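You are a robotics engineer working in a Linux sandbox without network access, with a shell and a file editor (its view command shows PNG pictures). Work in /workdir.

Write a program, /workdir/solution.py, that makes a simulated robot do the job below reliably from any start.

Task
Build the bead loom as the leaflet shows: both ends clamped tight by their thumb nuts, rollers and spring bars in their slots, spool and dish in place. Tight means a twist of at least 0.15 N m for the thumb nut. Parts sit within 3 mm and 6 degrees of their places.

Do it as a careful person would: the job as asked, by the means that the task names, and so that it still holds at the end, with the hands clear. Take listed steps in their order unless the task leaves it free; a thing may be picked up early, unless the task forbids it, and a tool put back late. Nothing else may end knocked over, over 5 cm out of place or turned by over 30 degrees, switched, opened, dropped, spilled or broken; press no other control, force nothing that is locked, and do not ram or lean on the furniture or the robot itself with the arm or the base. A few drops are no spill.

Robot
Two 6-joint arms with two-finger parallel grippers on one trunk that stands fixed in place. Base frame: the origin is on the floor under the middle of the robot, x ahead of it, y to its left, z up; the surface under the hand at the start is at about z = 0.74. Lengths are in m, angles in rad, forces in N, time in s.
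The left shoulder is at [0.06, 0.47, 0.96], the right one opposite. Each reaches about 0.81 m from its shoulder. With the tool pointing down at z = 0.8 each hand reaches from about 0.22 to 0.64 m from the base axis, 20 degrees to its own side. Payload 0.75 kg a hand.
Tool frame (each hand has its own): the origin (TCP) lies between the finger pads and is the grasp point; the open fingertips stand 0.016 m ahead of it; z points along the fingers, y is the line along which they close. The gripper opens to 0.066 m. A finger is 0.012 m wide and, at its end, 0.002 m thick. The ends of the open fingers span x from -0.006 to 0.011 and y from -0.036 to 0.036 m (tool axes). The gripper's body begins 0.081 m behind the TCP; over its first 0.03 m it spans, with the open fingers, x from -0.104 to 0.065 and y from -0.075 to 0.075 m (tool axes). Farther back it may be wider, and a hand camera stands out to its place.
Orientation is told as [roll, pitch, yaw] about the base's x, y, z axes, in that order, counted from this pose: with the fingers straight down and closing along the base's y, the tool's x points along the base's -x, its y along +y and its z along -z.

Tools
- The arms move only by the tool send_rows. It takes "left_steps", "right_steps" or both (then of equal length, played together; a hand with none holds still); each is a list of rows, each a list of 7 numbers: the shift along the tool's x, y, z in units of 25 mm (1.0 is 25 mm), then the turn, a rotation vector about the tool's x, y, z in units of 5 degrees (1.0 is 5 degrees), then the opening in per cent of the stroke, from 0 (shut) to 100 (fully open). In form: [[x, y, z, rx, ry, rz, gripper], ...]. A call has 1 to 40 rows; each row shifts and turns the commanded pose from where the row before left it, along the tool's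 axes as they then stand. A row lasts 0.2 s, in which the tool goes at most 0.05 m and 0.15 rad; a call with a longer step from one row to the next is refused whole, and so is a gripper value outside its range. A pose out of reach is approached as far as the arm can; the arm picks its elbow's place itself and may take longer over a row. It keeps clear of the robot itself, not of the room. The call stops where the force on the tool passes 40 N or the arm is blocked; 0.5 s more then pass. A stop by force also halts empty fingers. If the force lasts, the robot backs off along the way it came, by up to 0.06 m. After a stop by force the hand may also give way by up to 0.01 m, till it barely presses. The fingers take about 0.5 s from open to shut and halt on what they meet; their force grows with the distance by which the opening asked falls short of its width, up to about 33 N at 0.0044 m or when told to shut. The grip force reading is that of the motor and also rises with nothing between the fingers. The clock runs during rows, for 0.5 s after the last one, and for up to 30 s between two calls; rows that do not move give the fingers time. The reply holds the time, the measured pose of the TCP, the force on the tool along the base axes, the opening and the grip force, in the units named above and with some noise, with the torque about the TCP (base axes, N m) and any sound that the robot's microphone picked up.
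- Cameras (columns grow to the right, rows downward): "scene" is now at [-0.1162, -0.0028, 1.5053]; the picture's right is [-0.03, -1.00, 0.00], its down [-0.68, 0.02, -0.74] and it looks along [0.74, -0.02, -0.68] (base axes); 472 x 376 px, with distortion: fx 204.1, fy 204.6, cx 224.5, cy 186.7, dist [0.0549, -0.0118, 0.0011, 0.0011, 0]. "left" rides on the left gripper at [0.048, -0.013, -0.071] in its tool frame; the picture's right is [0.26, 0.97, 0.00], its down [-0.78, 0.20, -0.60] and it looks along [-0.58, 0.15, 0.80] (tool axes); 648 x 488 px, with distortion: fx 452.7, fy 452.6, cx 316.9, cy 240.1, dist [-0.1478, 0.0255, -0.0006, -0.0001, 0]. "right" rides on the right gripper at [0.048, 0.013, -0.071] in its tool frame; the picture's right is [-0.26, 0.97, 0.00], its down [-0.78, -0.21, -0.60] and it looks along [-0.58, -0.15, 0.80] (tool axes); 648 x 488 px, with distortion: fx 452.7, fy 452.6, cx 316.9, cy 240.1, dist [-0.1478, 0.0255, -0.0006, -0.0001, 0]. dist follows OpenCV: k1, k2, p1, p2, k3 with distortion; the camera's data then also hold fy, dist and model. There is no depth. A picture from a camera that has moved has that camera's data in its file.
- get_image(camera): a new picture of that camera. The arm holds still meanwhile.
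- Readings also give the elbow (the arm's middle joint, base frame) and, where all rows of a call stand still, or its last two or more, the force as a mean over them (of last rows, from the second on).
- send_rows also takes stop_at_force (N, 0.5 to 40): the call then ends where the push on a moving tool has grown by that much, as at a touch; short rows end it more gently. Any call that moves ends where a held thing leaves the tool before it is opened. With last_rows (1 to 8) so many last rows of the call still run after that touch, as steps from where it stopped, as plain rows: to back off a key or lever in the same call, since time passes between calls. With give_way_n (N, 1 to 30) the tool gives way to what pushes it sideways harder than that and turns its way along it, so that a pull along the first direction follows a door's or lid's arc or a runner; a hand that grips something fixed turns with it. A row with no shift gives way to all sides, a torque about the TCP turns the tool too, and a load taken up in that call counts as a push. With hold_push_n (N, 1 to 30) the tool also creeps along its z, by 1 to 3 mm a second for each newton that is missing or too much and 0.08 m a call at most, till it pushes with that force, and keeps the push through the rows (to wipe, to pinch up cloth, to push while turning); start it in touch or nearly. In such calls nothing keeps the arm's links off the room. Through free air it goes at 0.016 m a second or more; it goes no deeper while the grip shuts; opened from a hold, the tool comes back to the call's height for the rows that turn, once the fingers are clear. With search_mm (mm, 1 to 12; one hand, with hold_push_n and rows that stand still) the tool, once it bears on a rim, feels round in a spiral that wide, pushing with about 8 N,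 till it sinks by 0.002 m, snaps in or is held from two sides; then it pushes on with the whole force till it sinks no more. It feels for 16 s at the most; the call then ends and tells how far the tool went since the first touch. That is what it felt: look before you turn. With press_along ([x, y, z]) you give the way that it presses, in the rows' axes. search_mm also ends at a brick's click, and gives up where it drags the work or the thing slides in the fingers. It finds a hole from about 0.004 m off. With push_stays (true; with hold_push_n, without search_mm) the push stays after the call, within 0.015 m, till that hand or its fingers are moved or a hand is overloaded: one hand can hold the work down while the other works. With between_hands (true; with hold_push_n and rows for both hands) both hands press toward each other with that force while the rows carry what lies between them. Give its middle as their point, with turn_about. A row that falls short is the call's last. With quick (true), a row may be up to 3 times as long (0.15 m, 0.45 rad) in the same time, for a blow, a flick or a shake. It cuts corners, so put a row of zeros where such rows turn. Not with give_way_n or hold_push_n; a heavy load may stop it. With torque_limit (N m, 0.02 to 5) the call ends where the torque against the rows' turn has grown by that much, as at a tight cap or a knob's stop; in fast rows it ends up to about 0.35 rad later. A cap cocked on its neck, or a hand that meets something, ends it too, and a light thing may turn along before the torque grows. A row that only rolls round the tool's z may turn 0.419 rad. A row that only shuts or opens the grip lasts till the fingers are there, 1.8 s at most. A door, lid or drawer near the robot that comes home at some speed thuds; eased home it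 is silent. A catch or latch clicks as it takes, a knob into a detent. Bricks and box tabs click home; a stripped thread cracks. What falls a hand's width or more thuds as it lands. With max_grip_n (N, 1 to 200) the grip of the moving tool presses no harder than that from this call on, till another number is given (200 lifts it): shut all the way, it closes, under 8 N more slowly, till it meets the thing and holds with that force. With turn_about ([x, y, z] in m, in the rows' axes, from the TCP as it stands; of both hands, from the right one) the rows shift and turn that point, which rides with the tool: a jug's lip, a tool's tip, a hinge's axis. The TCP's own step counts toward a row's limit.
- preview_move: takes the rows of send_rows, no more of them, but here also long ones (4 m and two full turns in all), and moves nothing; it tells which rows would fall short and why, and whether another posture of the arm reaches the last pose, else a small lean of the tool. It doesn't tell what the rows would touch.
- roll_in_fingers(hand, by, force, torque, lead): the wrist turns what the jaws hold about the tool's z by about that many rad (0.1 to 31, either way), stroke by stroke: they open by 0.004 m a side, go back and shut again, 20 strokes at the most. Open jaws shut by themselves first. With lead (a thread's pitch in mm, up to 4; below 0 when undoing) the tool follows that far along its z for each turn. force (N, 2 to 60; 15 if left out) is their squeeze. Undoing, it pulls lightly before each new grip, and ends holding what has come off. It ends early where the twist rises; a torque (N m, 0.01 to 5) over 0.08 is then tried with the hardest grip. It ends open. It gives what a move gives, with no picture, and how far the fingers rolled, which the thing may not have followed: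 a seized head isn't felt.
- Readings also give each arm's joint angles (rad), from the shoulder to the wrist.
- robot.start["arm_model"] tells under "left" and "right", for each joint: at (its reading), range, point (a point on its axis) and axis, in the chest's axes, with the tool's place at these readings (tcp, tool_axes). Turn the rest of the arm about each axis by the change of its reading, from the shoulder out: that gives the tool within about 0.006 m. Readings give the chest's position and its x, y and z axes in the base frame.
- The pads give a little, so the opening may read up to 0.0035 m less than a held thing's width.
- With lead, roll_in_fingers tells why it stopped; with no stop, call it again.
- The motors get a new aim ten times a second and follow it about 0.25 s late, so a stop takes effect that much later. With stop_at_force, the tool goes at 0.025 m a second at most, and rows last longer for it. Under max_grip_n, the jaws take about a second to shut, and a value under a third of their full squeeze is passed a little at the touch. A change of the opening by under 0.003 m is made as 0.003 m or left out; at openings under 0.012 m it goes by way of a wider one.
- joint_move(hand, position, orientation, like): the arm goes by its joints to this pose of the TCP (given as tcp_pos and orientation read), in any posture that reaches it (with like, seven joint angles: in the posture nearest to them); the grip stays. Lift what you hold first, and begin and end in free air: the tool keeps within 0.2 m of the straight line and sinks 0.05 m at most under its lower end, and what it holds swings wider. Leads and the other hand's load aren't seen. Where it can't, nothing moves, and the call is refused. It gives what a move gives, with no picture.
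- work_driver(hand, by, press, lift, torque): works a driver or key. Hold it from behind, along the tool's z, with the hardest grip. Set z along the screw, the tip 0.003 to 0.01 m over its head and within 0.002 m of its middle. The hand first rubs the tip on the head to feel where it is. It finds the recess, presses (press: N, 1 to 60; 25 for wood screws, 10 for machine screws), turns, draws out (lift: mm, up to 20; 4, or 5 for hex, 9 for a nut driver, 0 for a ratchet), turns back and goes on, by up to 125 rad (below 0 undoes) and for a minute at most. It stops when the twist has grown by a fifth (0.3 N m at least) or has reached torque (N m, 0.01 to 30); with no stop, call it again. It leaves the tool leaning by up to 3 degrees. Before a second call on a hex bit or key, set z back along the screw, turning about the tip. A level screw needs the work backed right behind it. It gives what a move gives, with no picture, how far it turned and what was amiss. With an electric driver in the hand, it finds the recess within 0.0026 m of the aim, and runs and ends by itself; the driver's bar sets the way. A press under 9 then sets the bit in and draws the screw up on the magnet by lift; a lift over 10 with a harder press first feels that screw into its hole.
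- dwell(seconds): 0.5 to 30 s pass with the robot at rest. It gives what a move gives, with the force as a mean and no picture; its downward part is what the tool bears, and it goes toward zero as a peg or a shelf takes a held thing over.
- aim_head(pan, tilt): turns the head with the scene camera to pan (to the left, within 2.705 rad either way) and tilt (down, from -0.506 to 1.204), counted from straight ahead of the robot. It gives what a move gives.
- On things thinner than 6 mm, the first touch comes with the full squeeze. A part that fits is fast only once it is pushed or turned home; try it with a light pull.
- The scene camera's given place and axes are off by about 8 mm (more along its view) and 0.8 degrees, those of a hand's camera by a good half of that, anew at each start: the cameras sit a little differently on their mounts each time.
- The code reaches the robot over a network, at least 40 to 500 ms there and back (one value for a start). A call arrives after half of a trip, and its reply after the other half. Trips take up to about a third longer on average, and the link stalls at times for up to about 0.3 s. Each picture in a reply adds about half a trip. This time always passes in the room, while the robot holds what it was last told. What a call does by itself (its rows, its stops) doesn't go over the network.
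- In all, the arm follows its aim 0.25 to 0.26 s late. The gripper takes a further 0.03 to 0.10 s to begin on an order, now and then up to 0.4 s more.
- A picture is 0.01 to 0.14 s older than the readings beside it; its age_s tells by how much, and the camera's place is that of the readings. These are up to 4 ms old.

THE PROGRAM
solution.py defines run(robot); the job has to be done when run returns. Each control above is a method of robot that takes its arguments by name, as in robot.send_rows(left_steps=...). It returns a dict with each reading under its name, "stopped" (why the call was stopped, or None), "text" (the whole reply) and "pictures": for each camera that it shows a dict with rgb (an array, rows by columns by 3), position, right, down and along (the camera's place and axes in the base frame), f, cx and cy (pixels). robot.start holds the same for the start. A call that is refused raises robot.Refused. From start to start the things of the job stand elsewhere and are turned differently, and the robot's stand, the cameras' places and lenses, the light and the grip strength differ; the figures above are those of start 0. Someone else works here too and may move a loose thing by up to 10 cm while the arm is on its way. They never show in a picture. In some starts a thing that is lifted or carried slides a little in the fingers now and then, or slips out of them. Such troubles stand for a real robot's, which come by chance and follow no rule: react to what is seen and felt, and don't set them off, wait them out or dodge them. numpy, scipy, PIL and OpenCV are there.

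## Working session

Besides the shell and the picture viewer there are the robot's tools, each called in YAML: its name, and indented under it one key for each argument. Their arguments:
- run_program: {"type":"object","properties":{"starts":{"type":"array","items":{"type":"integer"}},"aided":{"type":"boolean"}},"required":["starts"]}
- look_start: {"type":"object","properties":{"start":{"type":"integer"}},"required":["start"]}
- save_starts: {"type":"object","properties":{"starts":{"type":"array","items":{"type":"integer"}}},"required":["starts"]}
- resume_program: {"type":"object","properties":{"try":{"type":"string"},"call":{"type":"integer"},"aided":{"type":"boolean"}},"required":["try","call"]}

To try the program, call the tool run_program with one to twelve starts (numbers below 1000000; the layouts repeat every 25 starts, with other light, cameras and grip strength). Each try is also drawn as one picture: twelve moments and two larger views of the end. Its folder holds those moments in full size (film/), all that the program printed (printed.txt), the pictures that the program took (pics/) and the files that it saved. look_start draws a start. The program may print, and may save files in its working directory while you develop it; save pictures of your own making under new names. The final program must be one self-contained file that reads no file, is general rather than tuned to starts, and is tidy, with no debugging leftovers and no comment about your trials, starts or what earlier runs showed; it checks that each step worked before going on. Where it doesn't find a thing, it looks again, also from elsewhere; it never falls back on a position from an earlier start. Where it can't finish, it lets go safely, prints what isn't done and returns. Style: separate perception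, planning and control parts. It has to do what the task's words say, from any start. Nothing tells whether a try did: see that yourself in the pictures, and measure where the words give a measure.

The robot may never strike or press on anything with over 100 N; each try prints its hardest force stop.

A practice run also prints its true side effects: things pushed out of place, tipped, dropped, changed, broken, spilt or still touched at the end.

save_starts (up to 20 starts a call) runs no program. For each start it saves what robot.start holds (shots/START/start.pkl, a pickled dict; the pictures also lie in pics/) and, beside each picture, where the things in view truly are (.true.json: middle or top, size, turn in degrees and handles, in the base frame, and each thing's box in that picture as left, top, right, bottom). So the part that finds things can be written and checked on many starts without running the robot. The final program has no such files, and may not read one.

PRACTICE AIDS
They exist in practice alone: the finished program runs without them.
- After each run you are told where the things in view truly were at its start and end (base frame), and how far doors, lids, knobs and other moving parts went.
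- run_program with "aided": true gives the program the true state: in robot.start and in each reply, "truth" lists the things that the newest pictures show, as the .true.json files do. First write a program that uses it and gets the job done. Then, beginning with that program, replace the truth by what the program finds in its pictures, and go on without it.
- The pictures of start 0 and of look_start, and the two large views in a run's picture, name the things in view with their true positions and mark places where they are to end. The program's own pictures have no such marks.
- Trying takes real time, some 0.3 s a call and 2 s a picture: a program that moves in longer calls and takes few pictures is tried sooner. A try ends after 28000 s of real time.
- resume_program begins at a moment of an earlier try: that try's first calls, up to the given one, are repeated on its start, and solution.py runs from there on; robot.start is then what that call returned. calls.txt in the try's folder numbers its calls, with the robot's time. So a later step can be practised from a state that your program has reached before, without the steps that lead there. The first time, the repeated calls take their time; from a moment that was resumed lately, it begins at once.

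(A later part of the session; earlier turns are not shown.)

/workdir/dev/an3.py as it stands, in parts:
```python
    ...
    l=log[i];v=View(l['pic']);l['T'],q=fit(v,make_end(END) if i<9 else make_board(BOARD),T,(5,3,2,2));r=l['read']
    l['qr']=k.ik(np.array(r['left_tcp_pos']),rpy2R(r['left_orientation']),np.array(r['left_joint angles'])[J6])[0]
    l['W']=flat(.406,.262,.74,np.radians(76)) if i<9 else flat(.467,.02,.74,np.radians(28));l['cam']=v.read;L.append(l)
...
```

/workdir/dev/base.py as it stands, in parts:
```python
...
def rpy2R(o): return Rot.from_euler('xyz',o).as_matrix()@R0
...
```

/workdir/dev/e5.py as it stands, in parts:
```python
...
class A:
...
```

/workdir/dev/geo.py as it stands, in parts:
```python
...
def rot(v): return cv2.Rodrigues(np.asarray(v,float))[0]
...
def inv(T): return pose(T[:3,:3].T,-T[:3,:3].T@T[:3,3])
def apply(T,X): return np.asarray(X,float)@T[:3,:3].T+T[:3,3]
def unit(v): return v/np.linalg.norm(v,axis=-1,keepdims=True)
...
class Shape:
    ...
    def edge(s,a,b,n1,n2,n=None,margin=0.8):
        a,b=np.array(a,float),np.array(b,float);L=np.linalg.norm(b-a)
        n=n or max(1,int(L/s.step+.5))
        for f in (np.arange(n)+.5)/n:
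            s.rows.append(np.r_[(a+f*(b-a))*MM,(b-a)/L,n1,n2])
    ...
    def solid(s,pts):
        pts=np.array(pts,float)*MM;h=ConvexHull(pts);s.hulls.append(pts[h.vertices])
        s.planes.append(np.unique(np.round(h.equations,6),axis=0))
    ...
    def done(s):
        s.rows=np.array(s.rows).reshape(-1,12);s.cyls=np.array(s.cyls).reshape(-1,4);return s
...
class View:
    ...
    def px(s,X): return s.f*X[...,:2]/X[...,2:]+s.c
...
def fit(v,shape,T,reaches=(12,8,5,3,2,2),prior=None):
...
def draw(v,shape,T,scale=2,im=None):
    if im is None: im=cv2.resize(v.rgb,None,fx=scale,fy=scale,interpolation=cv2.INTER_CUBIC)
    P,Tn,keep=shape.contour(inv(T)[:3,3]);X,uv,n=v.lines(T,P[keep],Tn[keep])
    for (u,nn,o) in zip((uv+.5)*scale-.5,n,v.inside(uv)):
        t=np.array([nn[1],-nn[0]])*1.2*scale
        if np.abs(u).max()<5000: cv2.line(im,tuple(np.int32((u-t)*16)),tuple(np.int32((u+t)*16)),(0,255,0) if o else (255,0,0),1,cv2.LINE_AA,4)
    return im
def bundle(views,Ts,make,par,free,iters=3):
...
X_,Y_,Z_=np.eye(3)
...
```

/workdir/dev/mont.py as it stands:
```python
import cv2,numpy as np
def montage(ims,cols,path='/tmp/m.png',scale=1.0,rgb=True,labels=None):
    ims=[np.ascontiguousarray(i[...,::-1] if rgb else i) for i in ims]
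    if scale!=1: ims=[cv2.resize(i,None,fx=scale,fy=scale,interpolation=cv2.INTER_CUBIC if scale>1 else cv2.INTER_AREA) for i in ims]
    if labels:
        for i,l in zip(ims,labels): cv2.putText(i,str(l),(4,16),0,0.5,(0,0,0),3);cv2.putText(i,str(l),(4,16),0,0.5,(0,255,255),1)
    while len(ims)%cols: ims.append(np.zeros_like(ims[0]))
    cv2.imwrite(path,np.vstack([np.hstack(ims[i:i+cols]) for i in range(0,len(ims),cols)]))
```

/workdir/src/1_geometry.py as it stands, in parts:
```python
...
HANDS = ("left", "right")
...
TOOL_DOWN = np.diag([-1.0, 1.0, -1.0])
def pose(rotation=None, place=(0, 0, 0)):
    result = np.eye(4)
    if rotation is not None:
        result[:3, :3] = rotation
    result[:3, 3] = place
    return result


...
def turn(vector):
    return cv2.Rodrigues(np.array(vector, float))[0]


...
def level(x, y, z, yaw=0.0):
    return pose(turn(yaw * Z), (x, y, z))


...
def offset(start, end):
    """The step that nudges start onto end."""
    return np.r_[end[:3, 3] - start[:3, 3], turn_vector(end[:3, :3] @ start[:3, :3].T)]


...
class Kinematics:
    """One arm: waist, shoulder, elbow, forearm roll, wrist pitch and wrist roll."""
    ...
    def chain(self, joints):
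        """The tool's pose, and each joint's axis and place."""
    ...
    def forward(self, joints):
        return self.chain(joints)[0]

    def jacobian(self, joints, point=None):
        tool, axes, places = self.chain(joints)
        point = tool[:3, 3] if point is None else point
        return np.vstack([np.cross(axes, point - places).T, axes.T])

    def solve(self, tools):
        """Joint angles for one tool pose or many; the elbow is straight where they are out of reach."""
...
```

```bash
cd /workdir; cat > /tmp/a.py <<'E'
import sys,pickle
exec(open('src/1_geometry.py').read())
np.set_printoptions(precision=1,suppress=True,linewidth=190,formatter={'float':lambda x:'%6.2f'%x})
for s in (3,4):
  log=pickle.load(open(f'runs/008_start{s}/log.pkl','rb'))
  for h in HANDS:
    L=[l for l in log if l[0]==h];k=Kinematics(h);QC=np.array([l[3] for l in L]);Q=np.array([l[4] for l in L]);lag=(QC-Q)[1:]*1e3;mv=np.diff(Q,axis=0)*1e3;dc=np.diff(QC,axis=0)*1e3;Q=Q[1:]
    G=[]
    for q in Q:
        T,ax,pl=k.chain(q);m=[(.8,(pl[1]+pl[2])/2,1),(.7,(pl[2]+pl[4])/2,2),(.9,pl[4]+.08*T[:3,2],5)]
        G.append([sum(np.cross(c-pl[j],-9.8*w*Z)@ax[j] for w,c,n in m if j<=n) for j in range(6)])
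    G=np.array(G);res=np.zeros_like(lag);print(s,h)
    for j in range(6):
        ok=np.abs(mv[:,j])>2;A=np.c_[np.ones(len(Q)),G[:,j],np.sign(dc[:,j]),np.sign(dc[:,j])*np.abs(G[:,j])*(j in(1,2))]
        c=np.linalg.lstsq(np.vstack([A[ok],np.eye(4)*.2]),np.r_[lag[ok,j],np.zeros(4)],rcond=None)[0];res[:,j]=lag[:,j]-A@c;print('  ',j,c,'res %.1f'%res[ok,j].std(),'G',G[:,j].min().round(1),G[:,j].max().round(1))
    ok=(np.abs(mv[:,[1,2]])>2).all(1);C=np.array([np.kron(np.eye(2),turn(-q[0]*Z))@k.jacobian(q)@r for q,r in zip(Q,res)])[ok];print('   cart',C.std(0),'corr el wp %.2f'%np.corrcoef(res[ok,2],res[ok,4])[0,1])
E
python3 /tmp/a.py
```

```text
3 left
   0 [ -0.18   0.00   2.72   0.00] res 2.1 G 0.0 0.0
   1 [ -3.51  -2.05   3.91   1.35] res 2.5 G 3.0 7.8
   2 [  9.15  -5.58   4.37   0.69] res 3.2 G 3.0 3.8
   3 [  1.42  34.87   3.79   0.00] res 6.0 G -0.0 0.1
   4 [  2.00  -2.55   3.88   0.00] res 3.3 G -0.0 0.3
   5 [ -2.65  -0.00   2.91   0.00] res 7.8 G -0.0 0.0
   cart [  0.71   0.79   0.77   2.00   2.38   2.96] corr el wp -0.67
3 right
   0 [  0.58   0.00   2.55   0.00] res 2.1 G 0.0 0.0
   1 [ -0.81  -2.75   4.86   1.41] res 2.0 G 3.8 7.9
   2 [  5.79  -3.98  -1.27   2.41] res 3.4 G 3.1 3.9
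   3 [ -0.25 -20.99   2.73   0.00] res 6.3 G -0.1 -0.0
   4 [  1.34  -8.73   2.95   0.00] res 3.3 G 0.0 0.3
   5 [  0.51   0.00   2.69   0.00] res 7.6 G -0.0 0.0
   cart [  0.91   0.72   1.00   2.18   2.99   3.11] corr el wp -0.56
4 left
   0 [ -0.38   0.00   3.10   0.00] res 2.5 G 0.0 0.0
   1 [  0.63  -2.98   4.81   1.29] res 3.5 G 3.0 7.8
   2 [-19.58   3.82   0.25   1.65] res 4.0 G 3.0 3.8
   3 [ -0.34   4.31   3.42   0.00] res 3.5 G -0.0 0.1
   4 [  0.83  -9.49   2.38   0.00] res 4.2 G -0.0 0.3
   5 [ -1.04   0.00   4.17   0.00] res 5.6 G -0.0 0.0
   cart [  0.72   1.08   1.17   2.03   3.16   3.24] corr el wp -0.78
4 right
   0 [  0.12   0.00   2.71   0.00] res 2.0 G 0.0 0.0
   1 [  0.73  -2.79   6.51   0.99] res 3.3 G 3.8 7.9
   2 [-27.59   5.81   5.41   0.32] res 3.9 G 3.1 3.9
   3 [  0.54 -11.74   2.78   0.00] res 5.0 G -0.1 -0.0
   4 [ -5.82   8.50   2.73   0.00] res 4.7 G 0.0 0.3
   5 [ -0.01   0.00   3.09   0.00] res 6.3 G -0.0 0.0
   cart [  1.05   0.80   1.92   2.27   4.58   2.77] corr el wp -0.53
```

```bash
cd /workdir; cat > /tmp/a.py <<'E'
import sys,pickle
exec(open('src/1_geometry.py').read())
np.set_printoptions(precision=1,suppress=True,linewidth=190,formatter={'float':lambda x:'%6.1f'%x})
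log=pickle.load(open(f'runs/008_start3/log.pkl','rb'));k=Kinematics('left')
for i in list(range(28,42))+list(range(56,70)):
    h,tag,t,qc,q,g,f=log[i];p=log[i-1];B=np.kron(np.eye(2),turn(-q[0]*Z))
    print(tag[:3],'dcmd',B@offset(k.forward(p[3]),k.forward(qc))*1e3,'lag',B@offset(k.forward(q),k.forward(qc))*1e3,(qc-q)*1e3)
E
python3 /tmp/a.py
```

```text
far dcmd [-220.5  -23.7   44.7 -1006.0   89.5 2129.6] lag [   1.6    0.6    6.7   -0.6  -22.7   -0.8] [   3.3  -16.5   -2.3   -5.9   -3.0    8.6]
set dcmd [  -1.3    3.8  -54.4   10.6   43.4   -4.6] lag [   0.6    1.0    1.5   -3.7   -4.1    3.1] [   5.7   -3.5   -0.9  -11.0    1.3   10.6]
set dcmd [  -0.4   -4.1   11.5  -11.4  -25.3    1.7] lag [   0.7   -1.1    7.3   -3.0  -16.9    2.3] [  -3.3  -22.0   -1.7    4.1    5.9  -10.7]
set dcmd [   4.1    1.1   -6.4    8.5   13.5    3.7] lag [   5.3   -1.1    5.7    2.6  -17.2    2.8] [  -7.7   -3.6  -14.2   18.0   -1.8  -24.5]
set dcmd [   1.7   -0.9   11.3    2.1  -33.7   -2.6] lag [   5.5   -0.9   10.5    3.7  -33.5   -5.5] [  -4.4  -19.1  -11.6    5.4   -3.1   -2.0]
set dcmd [  -6.4    1.7  -16.5   -0.6   46.7   -4.0] lag [   1.2    0.6    1.7    0.4   -5.1   -2.1] [   2.8   -2.2   -3.0   -4.4    1.0    8.6]
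dow dcmd [   2.5    0.0   10.4   -1.2  -34.7   -0.8] lag [   2.4    1.0    7.5    1.7  -21.6    7.6] [   0.0  -19.0   -4.0   13.6   -0.5  -18.5]
dow dcmd [  -2.2   -1.0  -13.9    3.2   36.8    5.2] lag [   0.7   -1.3    2.1    3.5   -3.3   -1.7] [  -7.5   -4.7   -3.2   17.8    2.8  -20.4]
dow dcmd [   1.9   -1.4   10.4   -2.4  -35.8   -6.5] lag [   2.1   -1.3    7.6   -1.7  -23.3   -0.0] [  -4.3  -20.7   -2.0    1.1   -1.1   -5.5]
dow dcmd [  -1.7    2.6  -13.8   -2.8   32.6    9.3] lag [   1.9    0.7    0.8    0.8   -5.4    3.4] [   1.0    2.0   -3.4    2.0   -4.4   -3.2]
dow dcmd [   1.2   -2.0   -0.2    2.3   -8.1   -8.6] lag [   1.9   -0.9    1.5   -0.4   -2.6    4.5] [  -5.1    0.8   -6.4   13.1    1.0  -21.1]
dow dcmd [   0.0    0.9   -1.4    0.7    3.4    8.6] lag [   2.6   -0.6    2.1    4.2   -6.0   -0.4] [  -5.3    0.3   -7.6   17.7   -0.5  -19.0]
res dcmd [   0.0    0.0    0.0    0.0    0.0    0.0] lag [   2.6   -0.7    3.0    4.5   -8.2    0.5] [  -6.4   -3.0   -7.2   21.3   -0.3  -24.1]
res dcmd [   0.0    0.0    0.0    0.0    0.0    0.0] lag [   2.6   -0.7    3.1    3.8  -10.1    0.3] [  -5.8   -3.7   -6.0   17.0   -2.2  -19.5]
far dcmd [-108.8   34.6   57.1  740.0   82.5 -1602.2] lag [   0.0    0.4   10.2    0.4  -19.4   -0.5] [   1.1  -23.2   -3.7    0.0    7.5    1.5]
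set dcmd [   1.0   -3.2  -52.8    4.0   29.4  -11.6] lag [   0.9   -1.9    1.2   -1.0   -6.2    0.4] [  -4.9   -2.1   -0.3    0.8   -3.9   -5.9]
set dcmd [   1.3    1.0   11.8    1.9  -31.7    9.8] lag [   2.5   -0.6   11.5    1.4  -32.6    0.7] [  -2.7  -27.3   -0.4    3.6   -4.9   -5.4]
set dcmd [  -1.2    2.0  -10.8   -4.3   25.6   -0.1] lag [   1.3    1.0    1.5   -2.6   -3.9    2.3] [   3.8   -0.6   -4.3   -4.4    1.1    4.0]
set dcmd [   3.1   -0.2    4.0   -0.4   -2.4   -2.1] lag [   4.9    0.4    7.3   -2.9  -12.9    1.1] [   2.4   -4.8  -19.1   -4.4   11.1    3.5]
set dcmd [   1.8   -2.3   13.1   -0.1  -30.0   -5.6] lag [   6.5   -1.9   16.3   -1.8  -40.1   -4.6] [  -3.6  -27.0  -17.3   -2.7    4.2    2.3]
dow dcmd [  -3.6    0.6  -17.8    5.4   29.9    1.6] lag [   1.4   -0.9    2.2   -0.7   -8.3   -2.5] [  -1.7   -3.4   -2.0   -1.5   -2.8    1.7]
dow dcmd [  -0.9    1.6   -2.0   -7.0    0.6    3.2] lag [   1.1    0.7    2.9   -4.2  -11.5    3.1] [   3.9   -7.3    1.2   -6.9   -5.3    5.0]
dow dcmd [  -0.4    1.1   -1.4    4.0   -2.8    5.7] lag [   1.6    0.7    3.0    0.6  -12.5    5.7] [   0.8   -6.5    0.2    3.0   -6.3   -6.7]
dow dcmd [   0.5   -2.6   -1.9    6.9   -1.3  -10.4] lag [   1.7   -1.4    3.2    3.5   -6.5   -4.7] [  -5.3   -4.0   -6.0    5.7    3.4   -4.0]
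dow dcmd [   3.1   -1.5    1.6   -6.8    1.0   -3.5] lag [   4.6   -1.0    6.1   -3.1  -16.6   -3.8] [  -0.4   -5.3  -12.9   -6.3    1.7    7.1]
dow dcmd [  -2.9    3.9   -5.8   -2.5   -0.0   10.2] lag [   0.5    0.4    2.4   -2.8  -10.2    5.4] [   1.9   -7.4    3.4   -2.9   -6.2   -1.8]
res dcmd [   0.0    0.0    0.0    0.0    0.0    0.0] lag [   0.7    0.4    2.9   -3.6  -12.1    5.4] [   2.1   -8.5    3.3   -4.4   -6.9   -0.6]
res dcmd [   0.0    0.0    0.0    0.0    0.0    0.0] lag [   0.9    0.2    3.5   -1.9  -12.9    4.0] [   1.0   -9.6    2.6   -1.8   -5.9   -1.8]
```

```bash
cd /workdir; cat > dev/layouts.py <<'E'
import json,glob,numpy as np
def layout(s):
    out=[]
    for f in glob.glob(f'shots/{s}/pics/000_*.true.json'):
        for t in json.load(open(f))['things']:
            if not any(o['name']==t['name'] and np.allclose(o['centre'],t['centre'],atol=.004) for o in out): out.append(t)
    return out
E
cat > /tmp/a.py <<'E'
import sys;sys.path.insert(0,'dev')
from layouts import *;from mont import *
ims=[]
for s in range(25):
    im=np.full((360,440,3),235,np.uint8);P=lambda p:np.int32([220-p[1]*400,400-p[0]*400])
    for y in(.47,-.47): cv2.circle(im,tuple(P((.06,y))),240,(180,180,180),1)
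    cv2.line(im,tuple(P((.16,1))),tuple(P((.16,-1))),(0,0,0))
    L=layout(s)
    for t in L:
        a=np.radians(t['yaw']);R=np.array([[np.cos(a),-np.sin(a)],[np.sin(a),np.cos(a)]]);z=t['size'];sx,sy=(z[0],z[2]) if t['tilt']>45 else z[:2]
        c={'bead loom board':(140,80,40),'bead loom end':(230,160,60),'warp roller':(0,150,150),'spring bar':(90,90,90),'bead dish':(0,0,255),'warp spool':(255,0,150),'thumb nut':(180,160,0),'roller rest':(150,130,90)}.get(t['name'],(0,0,0))
        cv2.polylines(im,[np.array([P(t['centre'][:2]+R@[i*sx/2,j*sy/2]) for i,j in((1,1),(1,-1),(-1,-1),(-1,1))])],True,c,2)
        if 'end' in t['name']: cv2.circle(im,tuple(P(t['centre'][:2]+R@[.03,0])),5,c,-1)
        if 'board' in t['name']: cv2.circle(im,tuple(P(t['centre'][:2]+R@[0,-.026])),10,c,1)
        if 'leaflet' in t['name']: print(s,t['centre'],t['yaw'],end='; ')
    ims.append(im)
montage(ims,5,labels=range(25),scale=.9)
E
python3 /tmp/a.py
```

```text
2 [0.776, 0.082, 0.873] -92.0; 
```

View /tmp/m.png

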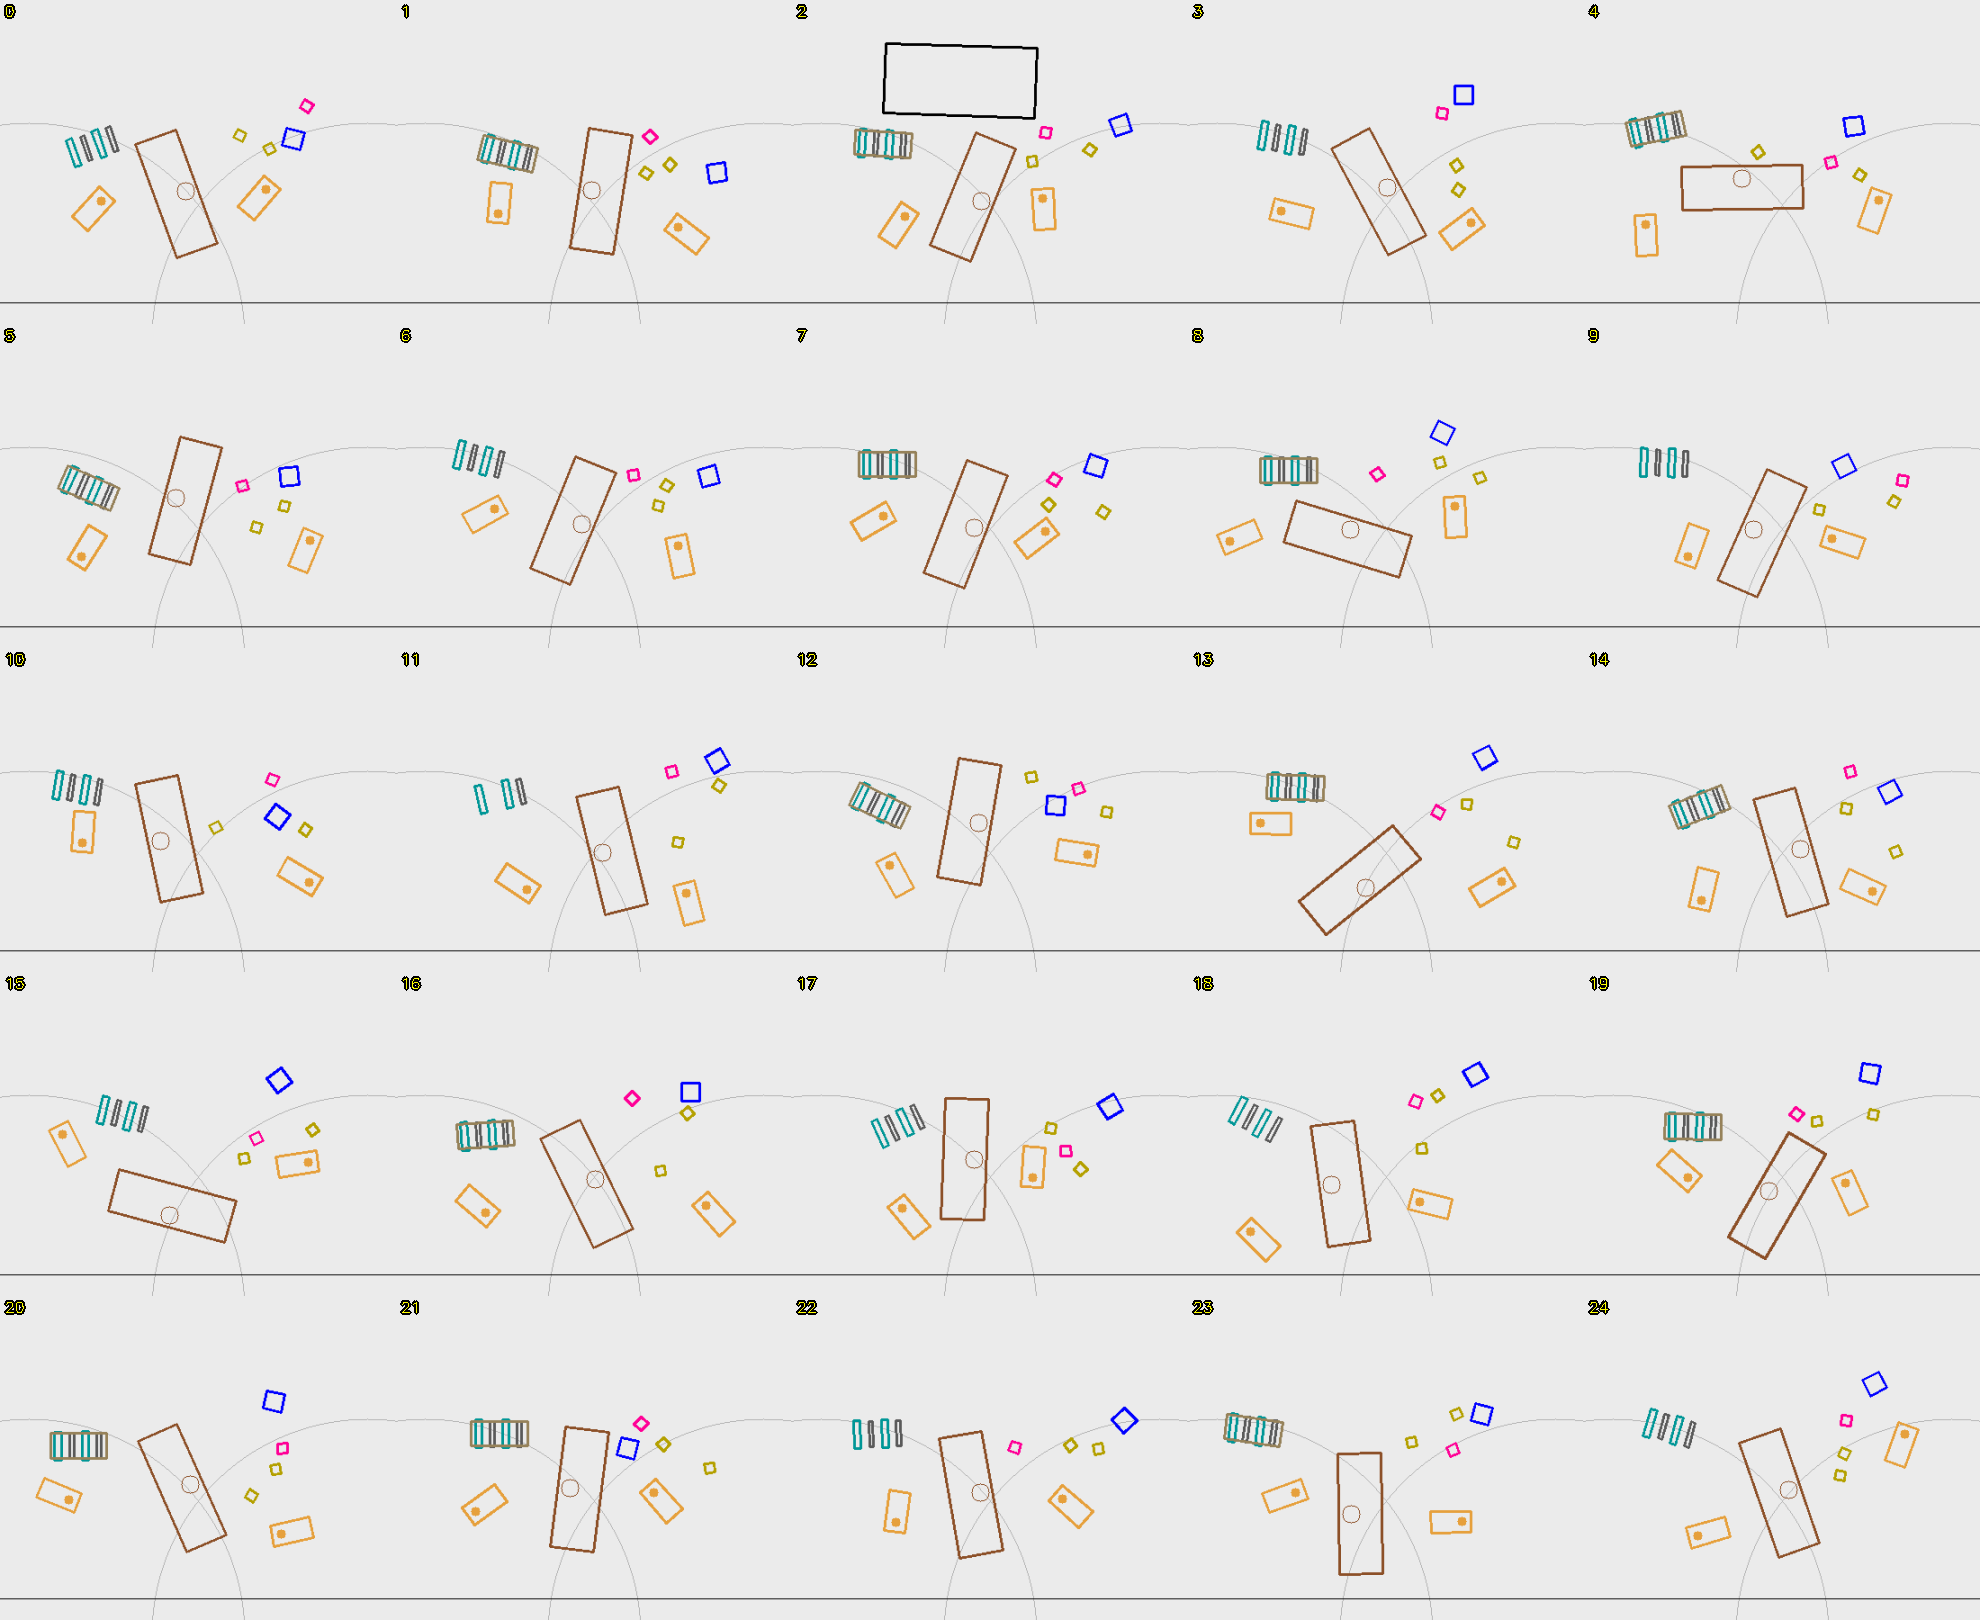

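```bash
cd /workdir; cat > dev/e6.py <<'E'
import pickle
def rpy(T): return [float(x) for x in Rotation.from_matrix(T[:3,:3]@TOOL_DOWN).as_euler('xyz')]
def run(robot):
    log=[];k={h:Kinematics(h) for h in HANDS}
    def jm(h,T):
        return robot.joint_move(hand=h,position=[float(x) for x in T[:3,3]],orientation=rpy(T))
    tgt=np.array([.36,.08,.93]);R=turn(1.1*Z)@turn(-.95*Y)@TOOL_DOWN
    cam=np.array([.048,.013,-.071]);al=np.array([-.577,-.152,.803])
    jm('left',level(.36,.08,.89,-.9)@pose(TOOL_DOWN))
    for d,up in((.3,.03),(.2,-.01)):
        T=pose(R,tgt+up*Z-R@(cam+d*al));print(k['right'].solve(T));jm('right',T)
        for a in (0,.785,1.57,2.9,-1.57):
            try: r=jm('left',level(.36,.08,.89,-.9+a)@pose(TOOL_DOWN))
            except robot.Refused as e: print(e);continue
            log.append((r,robot.get_image(camera='right')['pictures']['right']))
    pickle.dump(log,open('log.pkl','wb'))
E
cat src/1_geometry.py dev/e6.py > solution.py
```

```text
(no output)
```

run_program:
  starts: [9]

```text
start 9: the program ran to its end; ended at 27 s after 23 calls; force stops 0; side effects: none; picture: runs/009_start9/film.png
truly, at the start (base frame, m): bead loom board middle [0.418, 0.055, 0.763], turned 156.0 degrees; bead loom end middle [0.383, 0.25, 0.771], turned 160.0 degrees; warp roller middle [0.616, 0.383, 0.756], turned -92.0 degrees; spring bar middle [0.615, 0.345, 0.755], turned -92.0 degrees; bead loom end middle [0.394, -0.168, 0.771], turned 72.0 degrees; warp roller middle [0.614, 0.307, 0.756], turned -92.0 degrees; spring bar middle [0.612, 0.269, 0.755], turned -92.0 degrees; bead dish middle [0.605, -0.172, 0.751], turned -154.0 degrees; warp spool middle [0.564, -0.336, 0.757], turned -101.0 degrees; thumb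 nut middle [0.484, -0.103, 0.747], turned -101.0 degrees; thumb nut middle [0.506, -0.312, 0.747], turned 149.0 degrees
truly, at the end (base frame, m): bead loom board middle [0.418, 0.055, 0.763], turned 156.0 degrees; bead loom end middle [0.383, 0.25, 0.771], turned 160.0 degrees; warp roller middle [0.616, 0.383, 0.756], turned -92.0 degrees; spring bar middle [0.615, 0.345, 0.755], turned -92.0 degrees; bead loom end middle [0.394, -0.168, 0.771], turned 72.0 degrees; warp roller middle [0.614, 0.307, 0.756], turned -92.0 degrees; spring bar middle [0.612, 0.269, 0.755], turned -92.0 degrees; bead dish middle [0.605, -0.172, 0.751], turned -154.0 degrees; warp spool middle [0.564, -0.336, 0.757], turned -101.0 degrees; thumb nut middle [0.506, -0.312, 0.747], turned 149.0 degrees; roller rest middle [0.614, 0.325, 0.752], turned -92.0 degrees; bead loom leaflet middle [0.786, 0.014, 0.873], turned -96.0 degrees
[ 1.15813681  0.07398392  2.19057948 -2.56088627  0.08625618  2.59643587]
[ 1.09862292  0.44205963  1.87213413  3.13243351  0.12260575 -3.13330329]
```

```bash
cd /workdir; cat > /tmp/a.py <<'E'
import sys;sys.path.insert(0,'dev')
from mont import *;import pickle
from geo import *;from base import *
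log=pickle.load(open('runs/009_start9/log.pkl','rb'));ims=[]
par,Ms=pickle.load(open('/tmp/fin.pkl','rb'))
for r,p in log:
    im=np.uint8(255*(p['rgb']/255)**.6);ims.append(cv2.rotate(im,cv2.ROTATE_180))
montage(ims,4,labels=range(10),scale=.8)
E
python3 /tmp/a.py
```

```text
(no output)
```

View /tmp/m.png

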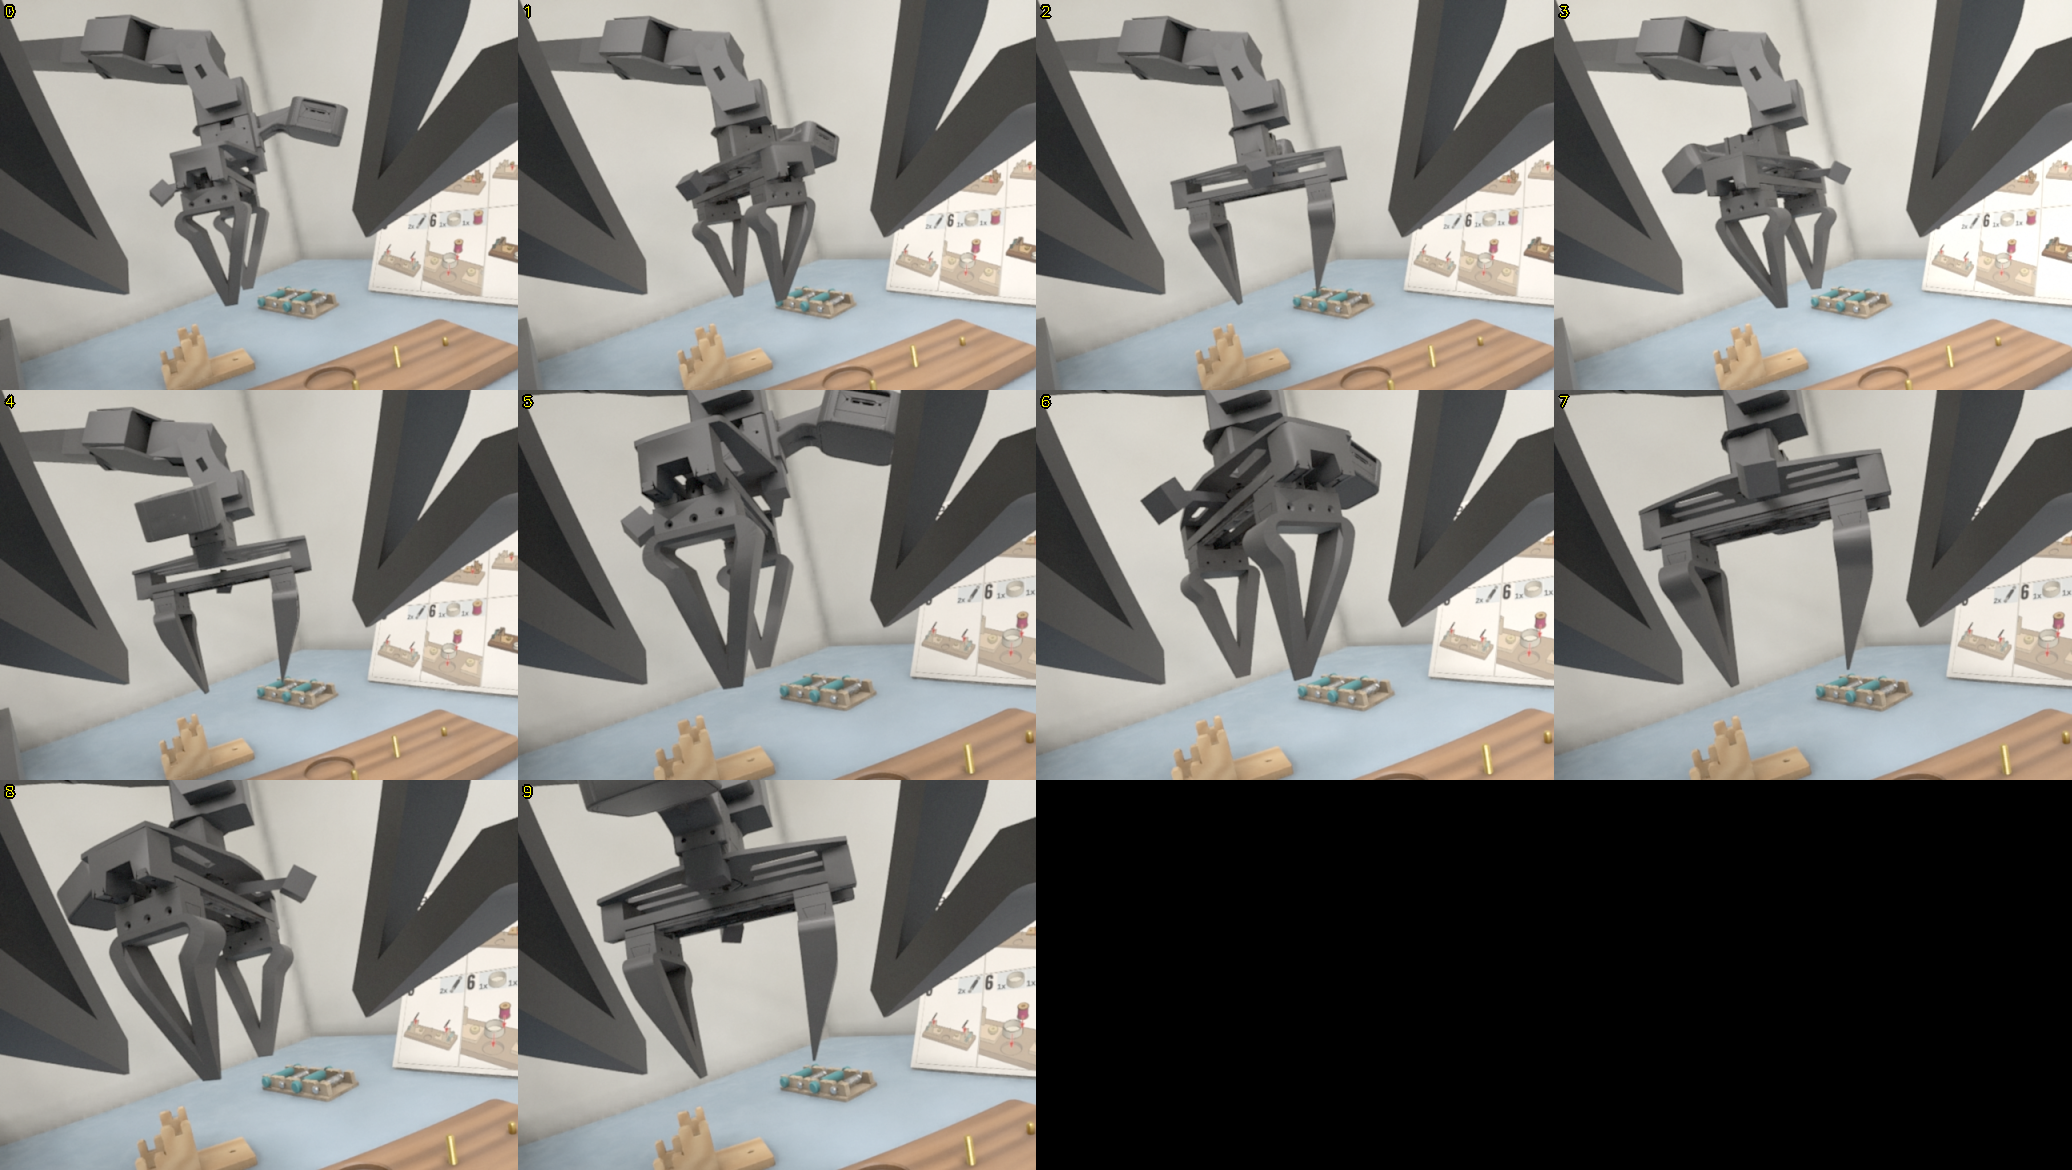

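```bash
cd /workdir; cat > dev/an7.py <<'E'
import sys;sys.path.insert(0,'dev')
from mont import *;import pickle
from geo import *;from base import *
from scipy.optimize import least_squares
np.set_printoptions(precision=1,suppress=True,linewidth=170)
log=pickle.load(open('runs/009_start9/log.pkl','rb'))
V=[View(p) for r,p in log]
for v in V: v.ok[:]=True
def und(i,u):
    p=log[i][1];K=np.array([[p['f'],0,p['cx']],[0,p['fy'],p['cy']],[0,0,1]]);x=647-(u[0]%518)/.8;y=487-(u[1]%390)/.8
    return cv2.undistortPoints(np.array([[[x,y]]],float),K,np.array(p['dist']))[0,0]*V[i].f+V[i].c
tips={5:[(733,688),(762,667)],6:[(1303,679),(1243,676)],7:[(1848,668),(1733,685)],8:[(212,1079),(265,1055)],9:[(703,1076),(815,1060)],0:[(231,304),(248,288)],2:[(1318,290),(1240,303)],3:[(1780,307),(1816,288)]}
Tt=[pose(rpy2R(r['left_orientation']),r['left_tcp_pos']) for r,p in log]
D=lambda c:pose(rot(c[3:]),c[:3])
TT=lambda x,i:D(x[:6])@inv(V[i].read)@pose(rot(x[6:9]))@pose(t=Tt[i][:3,3])@pose(Tt[i][:3,:3]) if 0 else D(x[:6])@inv(V[i].read)@pose(rot(x[6:9])@Tt[i][:3,:3],Tt[i][:3,3]+x[9:12])@D(np.r_[0,0,0,0,0,x[12]])
def res(x):
    o=[x/.03]
    for i,us in tips.items():
        P=V[i].px(apply(TT(x,i),[[x[13],.034,.016],[x[13],-.034,.016]]));U=np.array([und(i,u) for u in us])
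        o.append(min((P-U).ravel(),(P[::-1]-U).ravel(),key=np.linalg.norm))
    return np.concatenate(o)
r=least_squares(res,np.zeros(14));print(r.x*1e3,np.abs(r.fun).max())
def make(p):
    g=type('o',(),p);s=Shape(2.)
    for k in(1,-1):
        c=lambda d:[(g.x0+g.w+g.fi*d,k*(33+g.ki*d),16-d),(g.x0+g.w+g.fo*d,k*(33+g.t+g.ko*d),16-d),(g.x0-g.w-g.bo*d,k*(33+g.t+g.ko*d),16-d),(g.x0-g.w-g.bi*d,k*(33+g.ki*d),16-d)]
        a,b=c(0),c(42);N=[unit(np.array(n)) for n in[(0,-k,.1),(1,0,.25),(0,k,.4),(-1,0,.35)]]
        s.solid(a+b)
        for j in range(4): s.edge(a[j],b[j],N[j],N[(j+1)%4],20);s.edge(a[j],a[j-1],N[j],Z_,4 if j%2==0 else 1)
    return s.done()
par=dict(x0=r.x[13]*1e3,w=4.86,t=2.33,fi=.28,fo=.2,bi=.367,bo=.3,ki=.1,ko=.426)
use=range(10);Ts=[TT(r.x,i) for i in use]
Ts=[fit(V[i],make(par),T,(6,4,3))[0] for i,T in zip(use,Ts)]
par,Ts=bundle([V[i] for i in use],Ts,make,par,['w','t','fi','fo','bi','bo','ki','ko'],4)
ims=[]
for i in range(5,10):
    im=np.uint8(255*(cv2.resize(V[i].rgb,None,fx=2,fy=2,interpolation=cv2.INTER_CUBIC)/255)**.6);im=draw(V[i],make(par),Ts[i],2,im)
    for z in(-44,-54,-64,-81):
        for y in(-1,1): cv2.circle(im,tuple(np.int32(2*V[i].px(apply(Ts[i],np.array([0,y*.045,z*1e-3]))))),3,(255,0,0),-1)
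    ims.append(cv2.rotate(cv2.getRectSubPix(im,(660,660),tuple(2*V[i].px(apply(Ts[i],np.array([0,0,-.04]))))),cv2.ROTATE_180))
montage(ims,3)
E
python3 dev/an7.py
```

```text
[  6.9  -2.2  -6.8   1.8  61.4  15.3 -96.1  77.3  40.1   3.7   8.4  -4.4 -38.    3.5] 3.203257153095497
{'x0': 3.54, 'w': 4.98, 't': 1.05, 'fi': 0.17, 'fo': 0.18, 'bi': 0.38, 'bo': 0.4, 'ki': 0.1, 'ko': 0.45} med 0.08124276098816915
```

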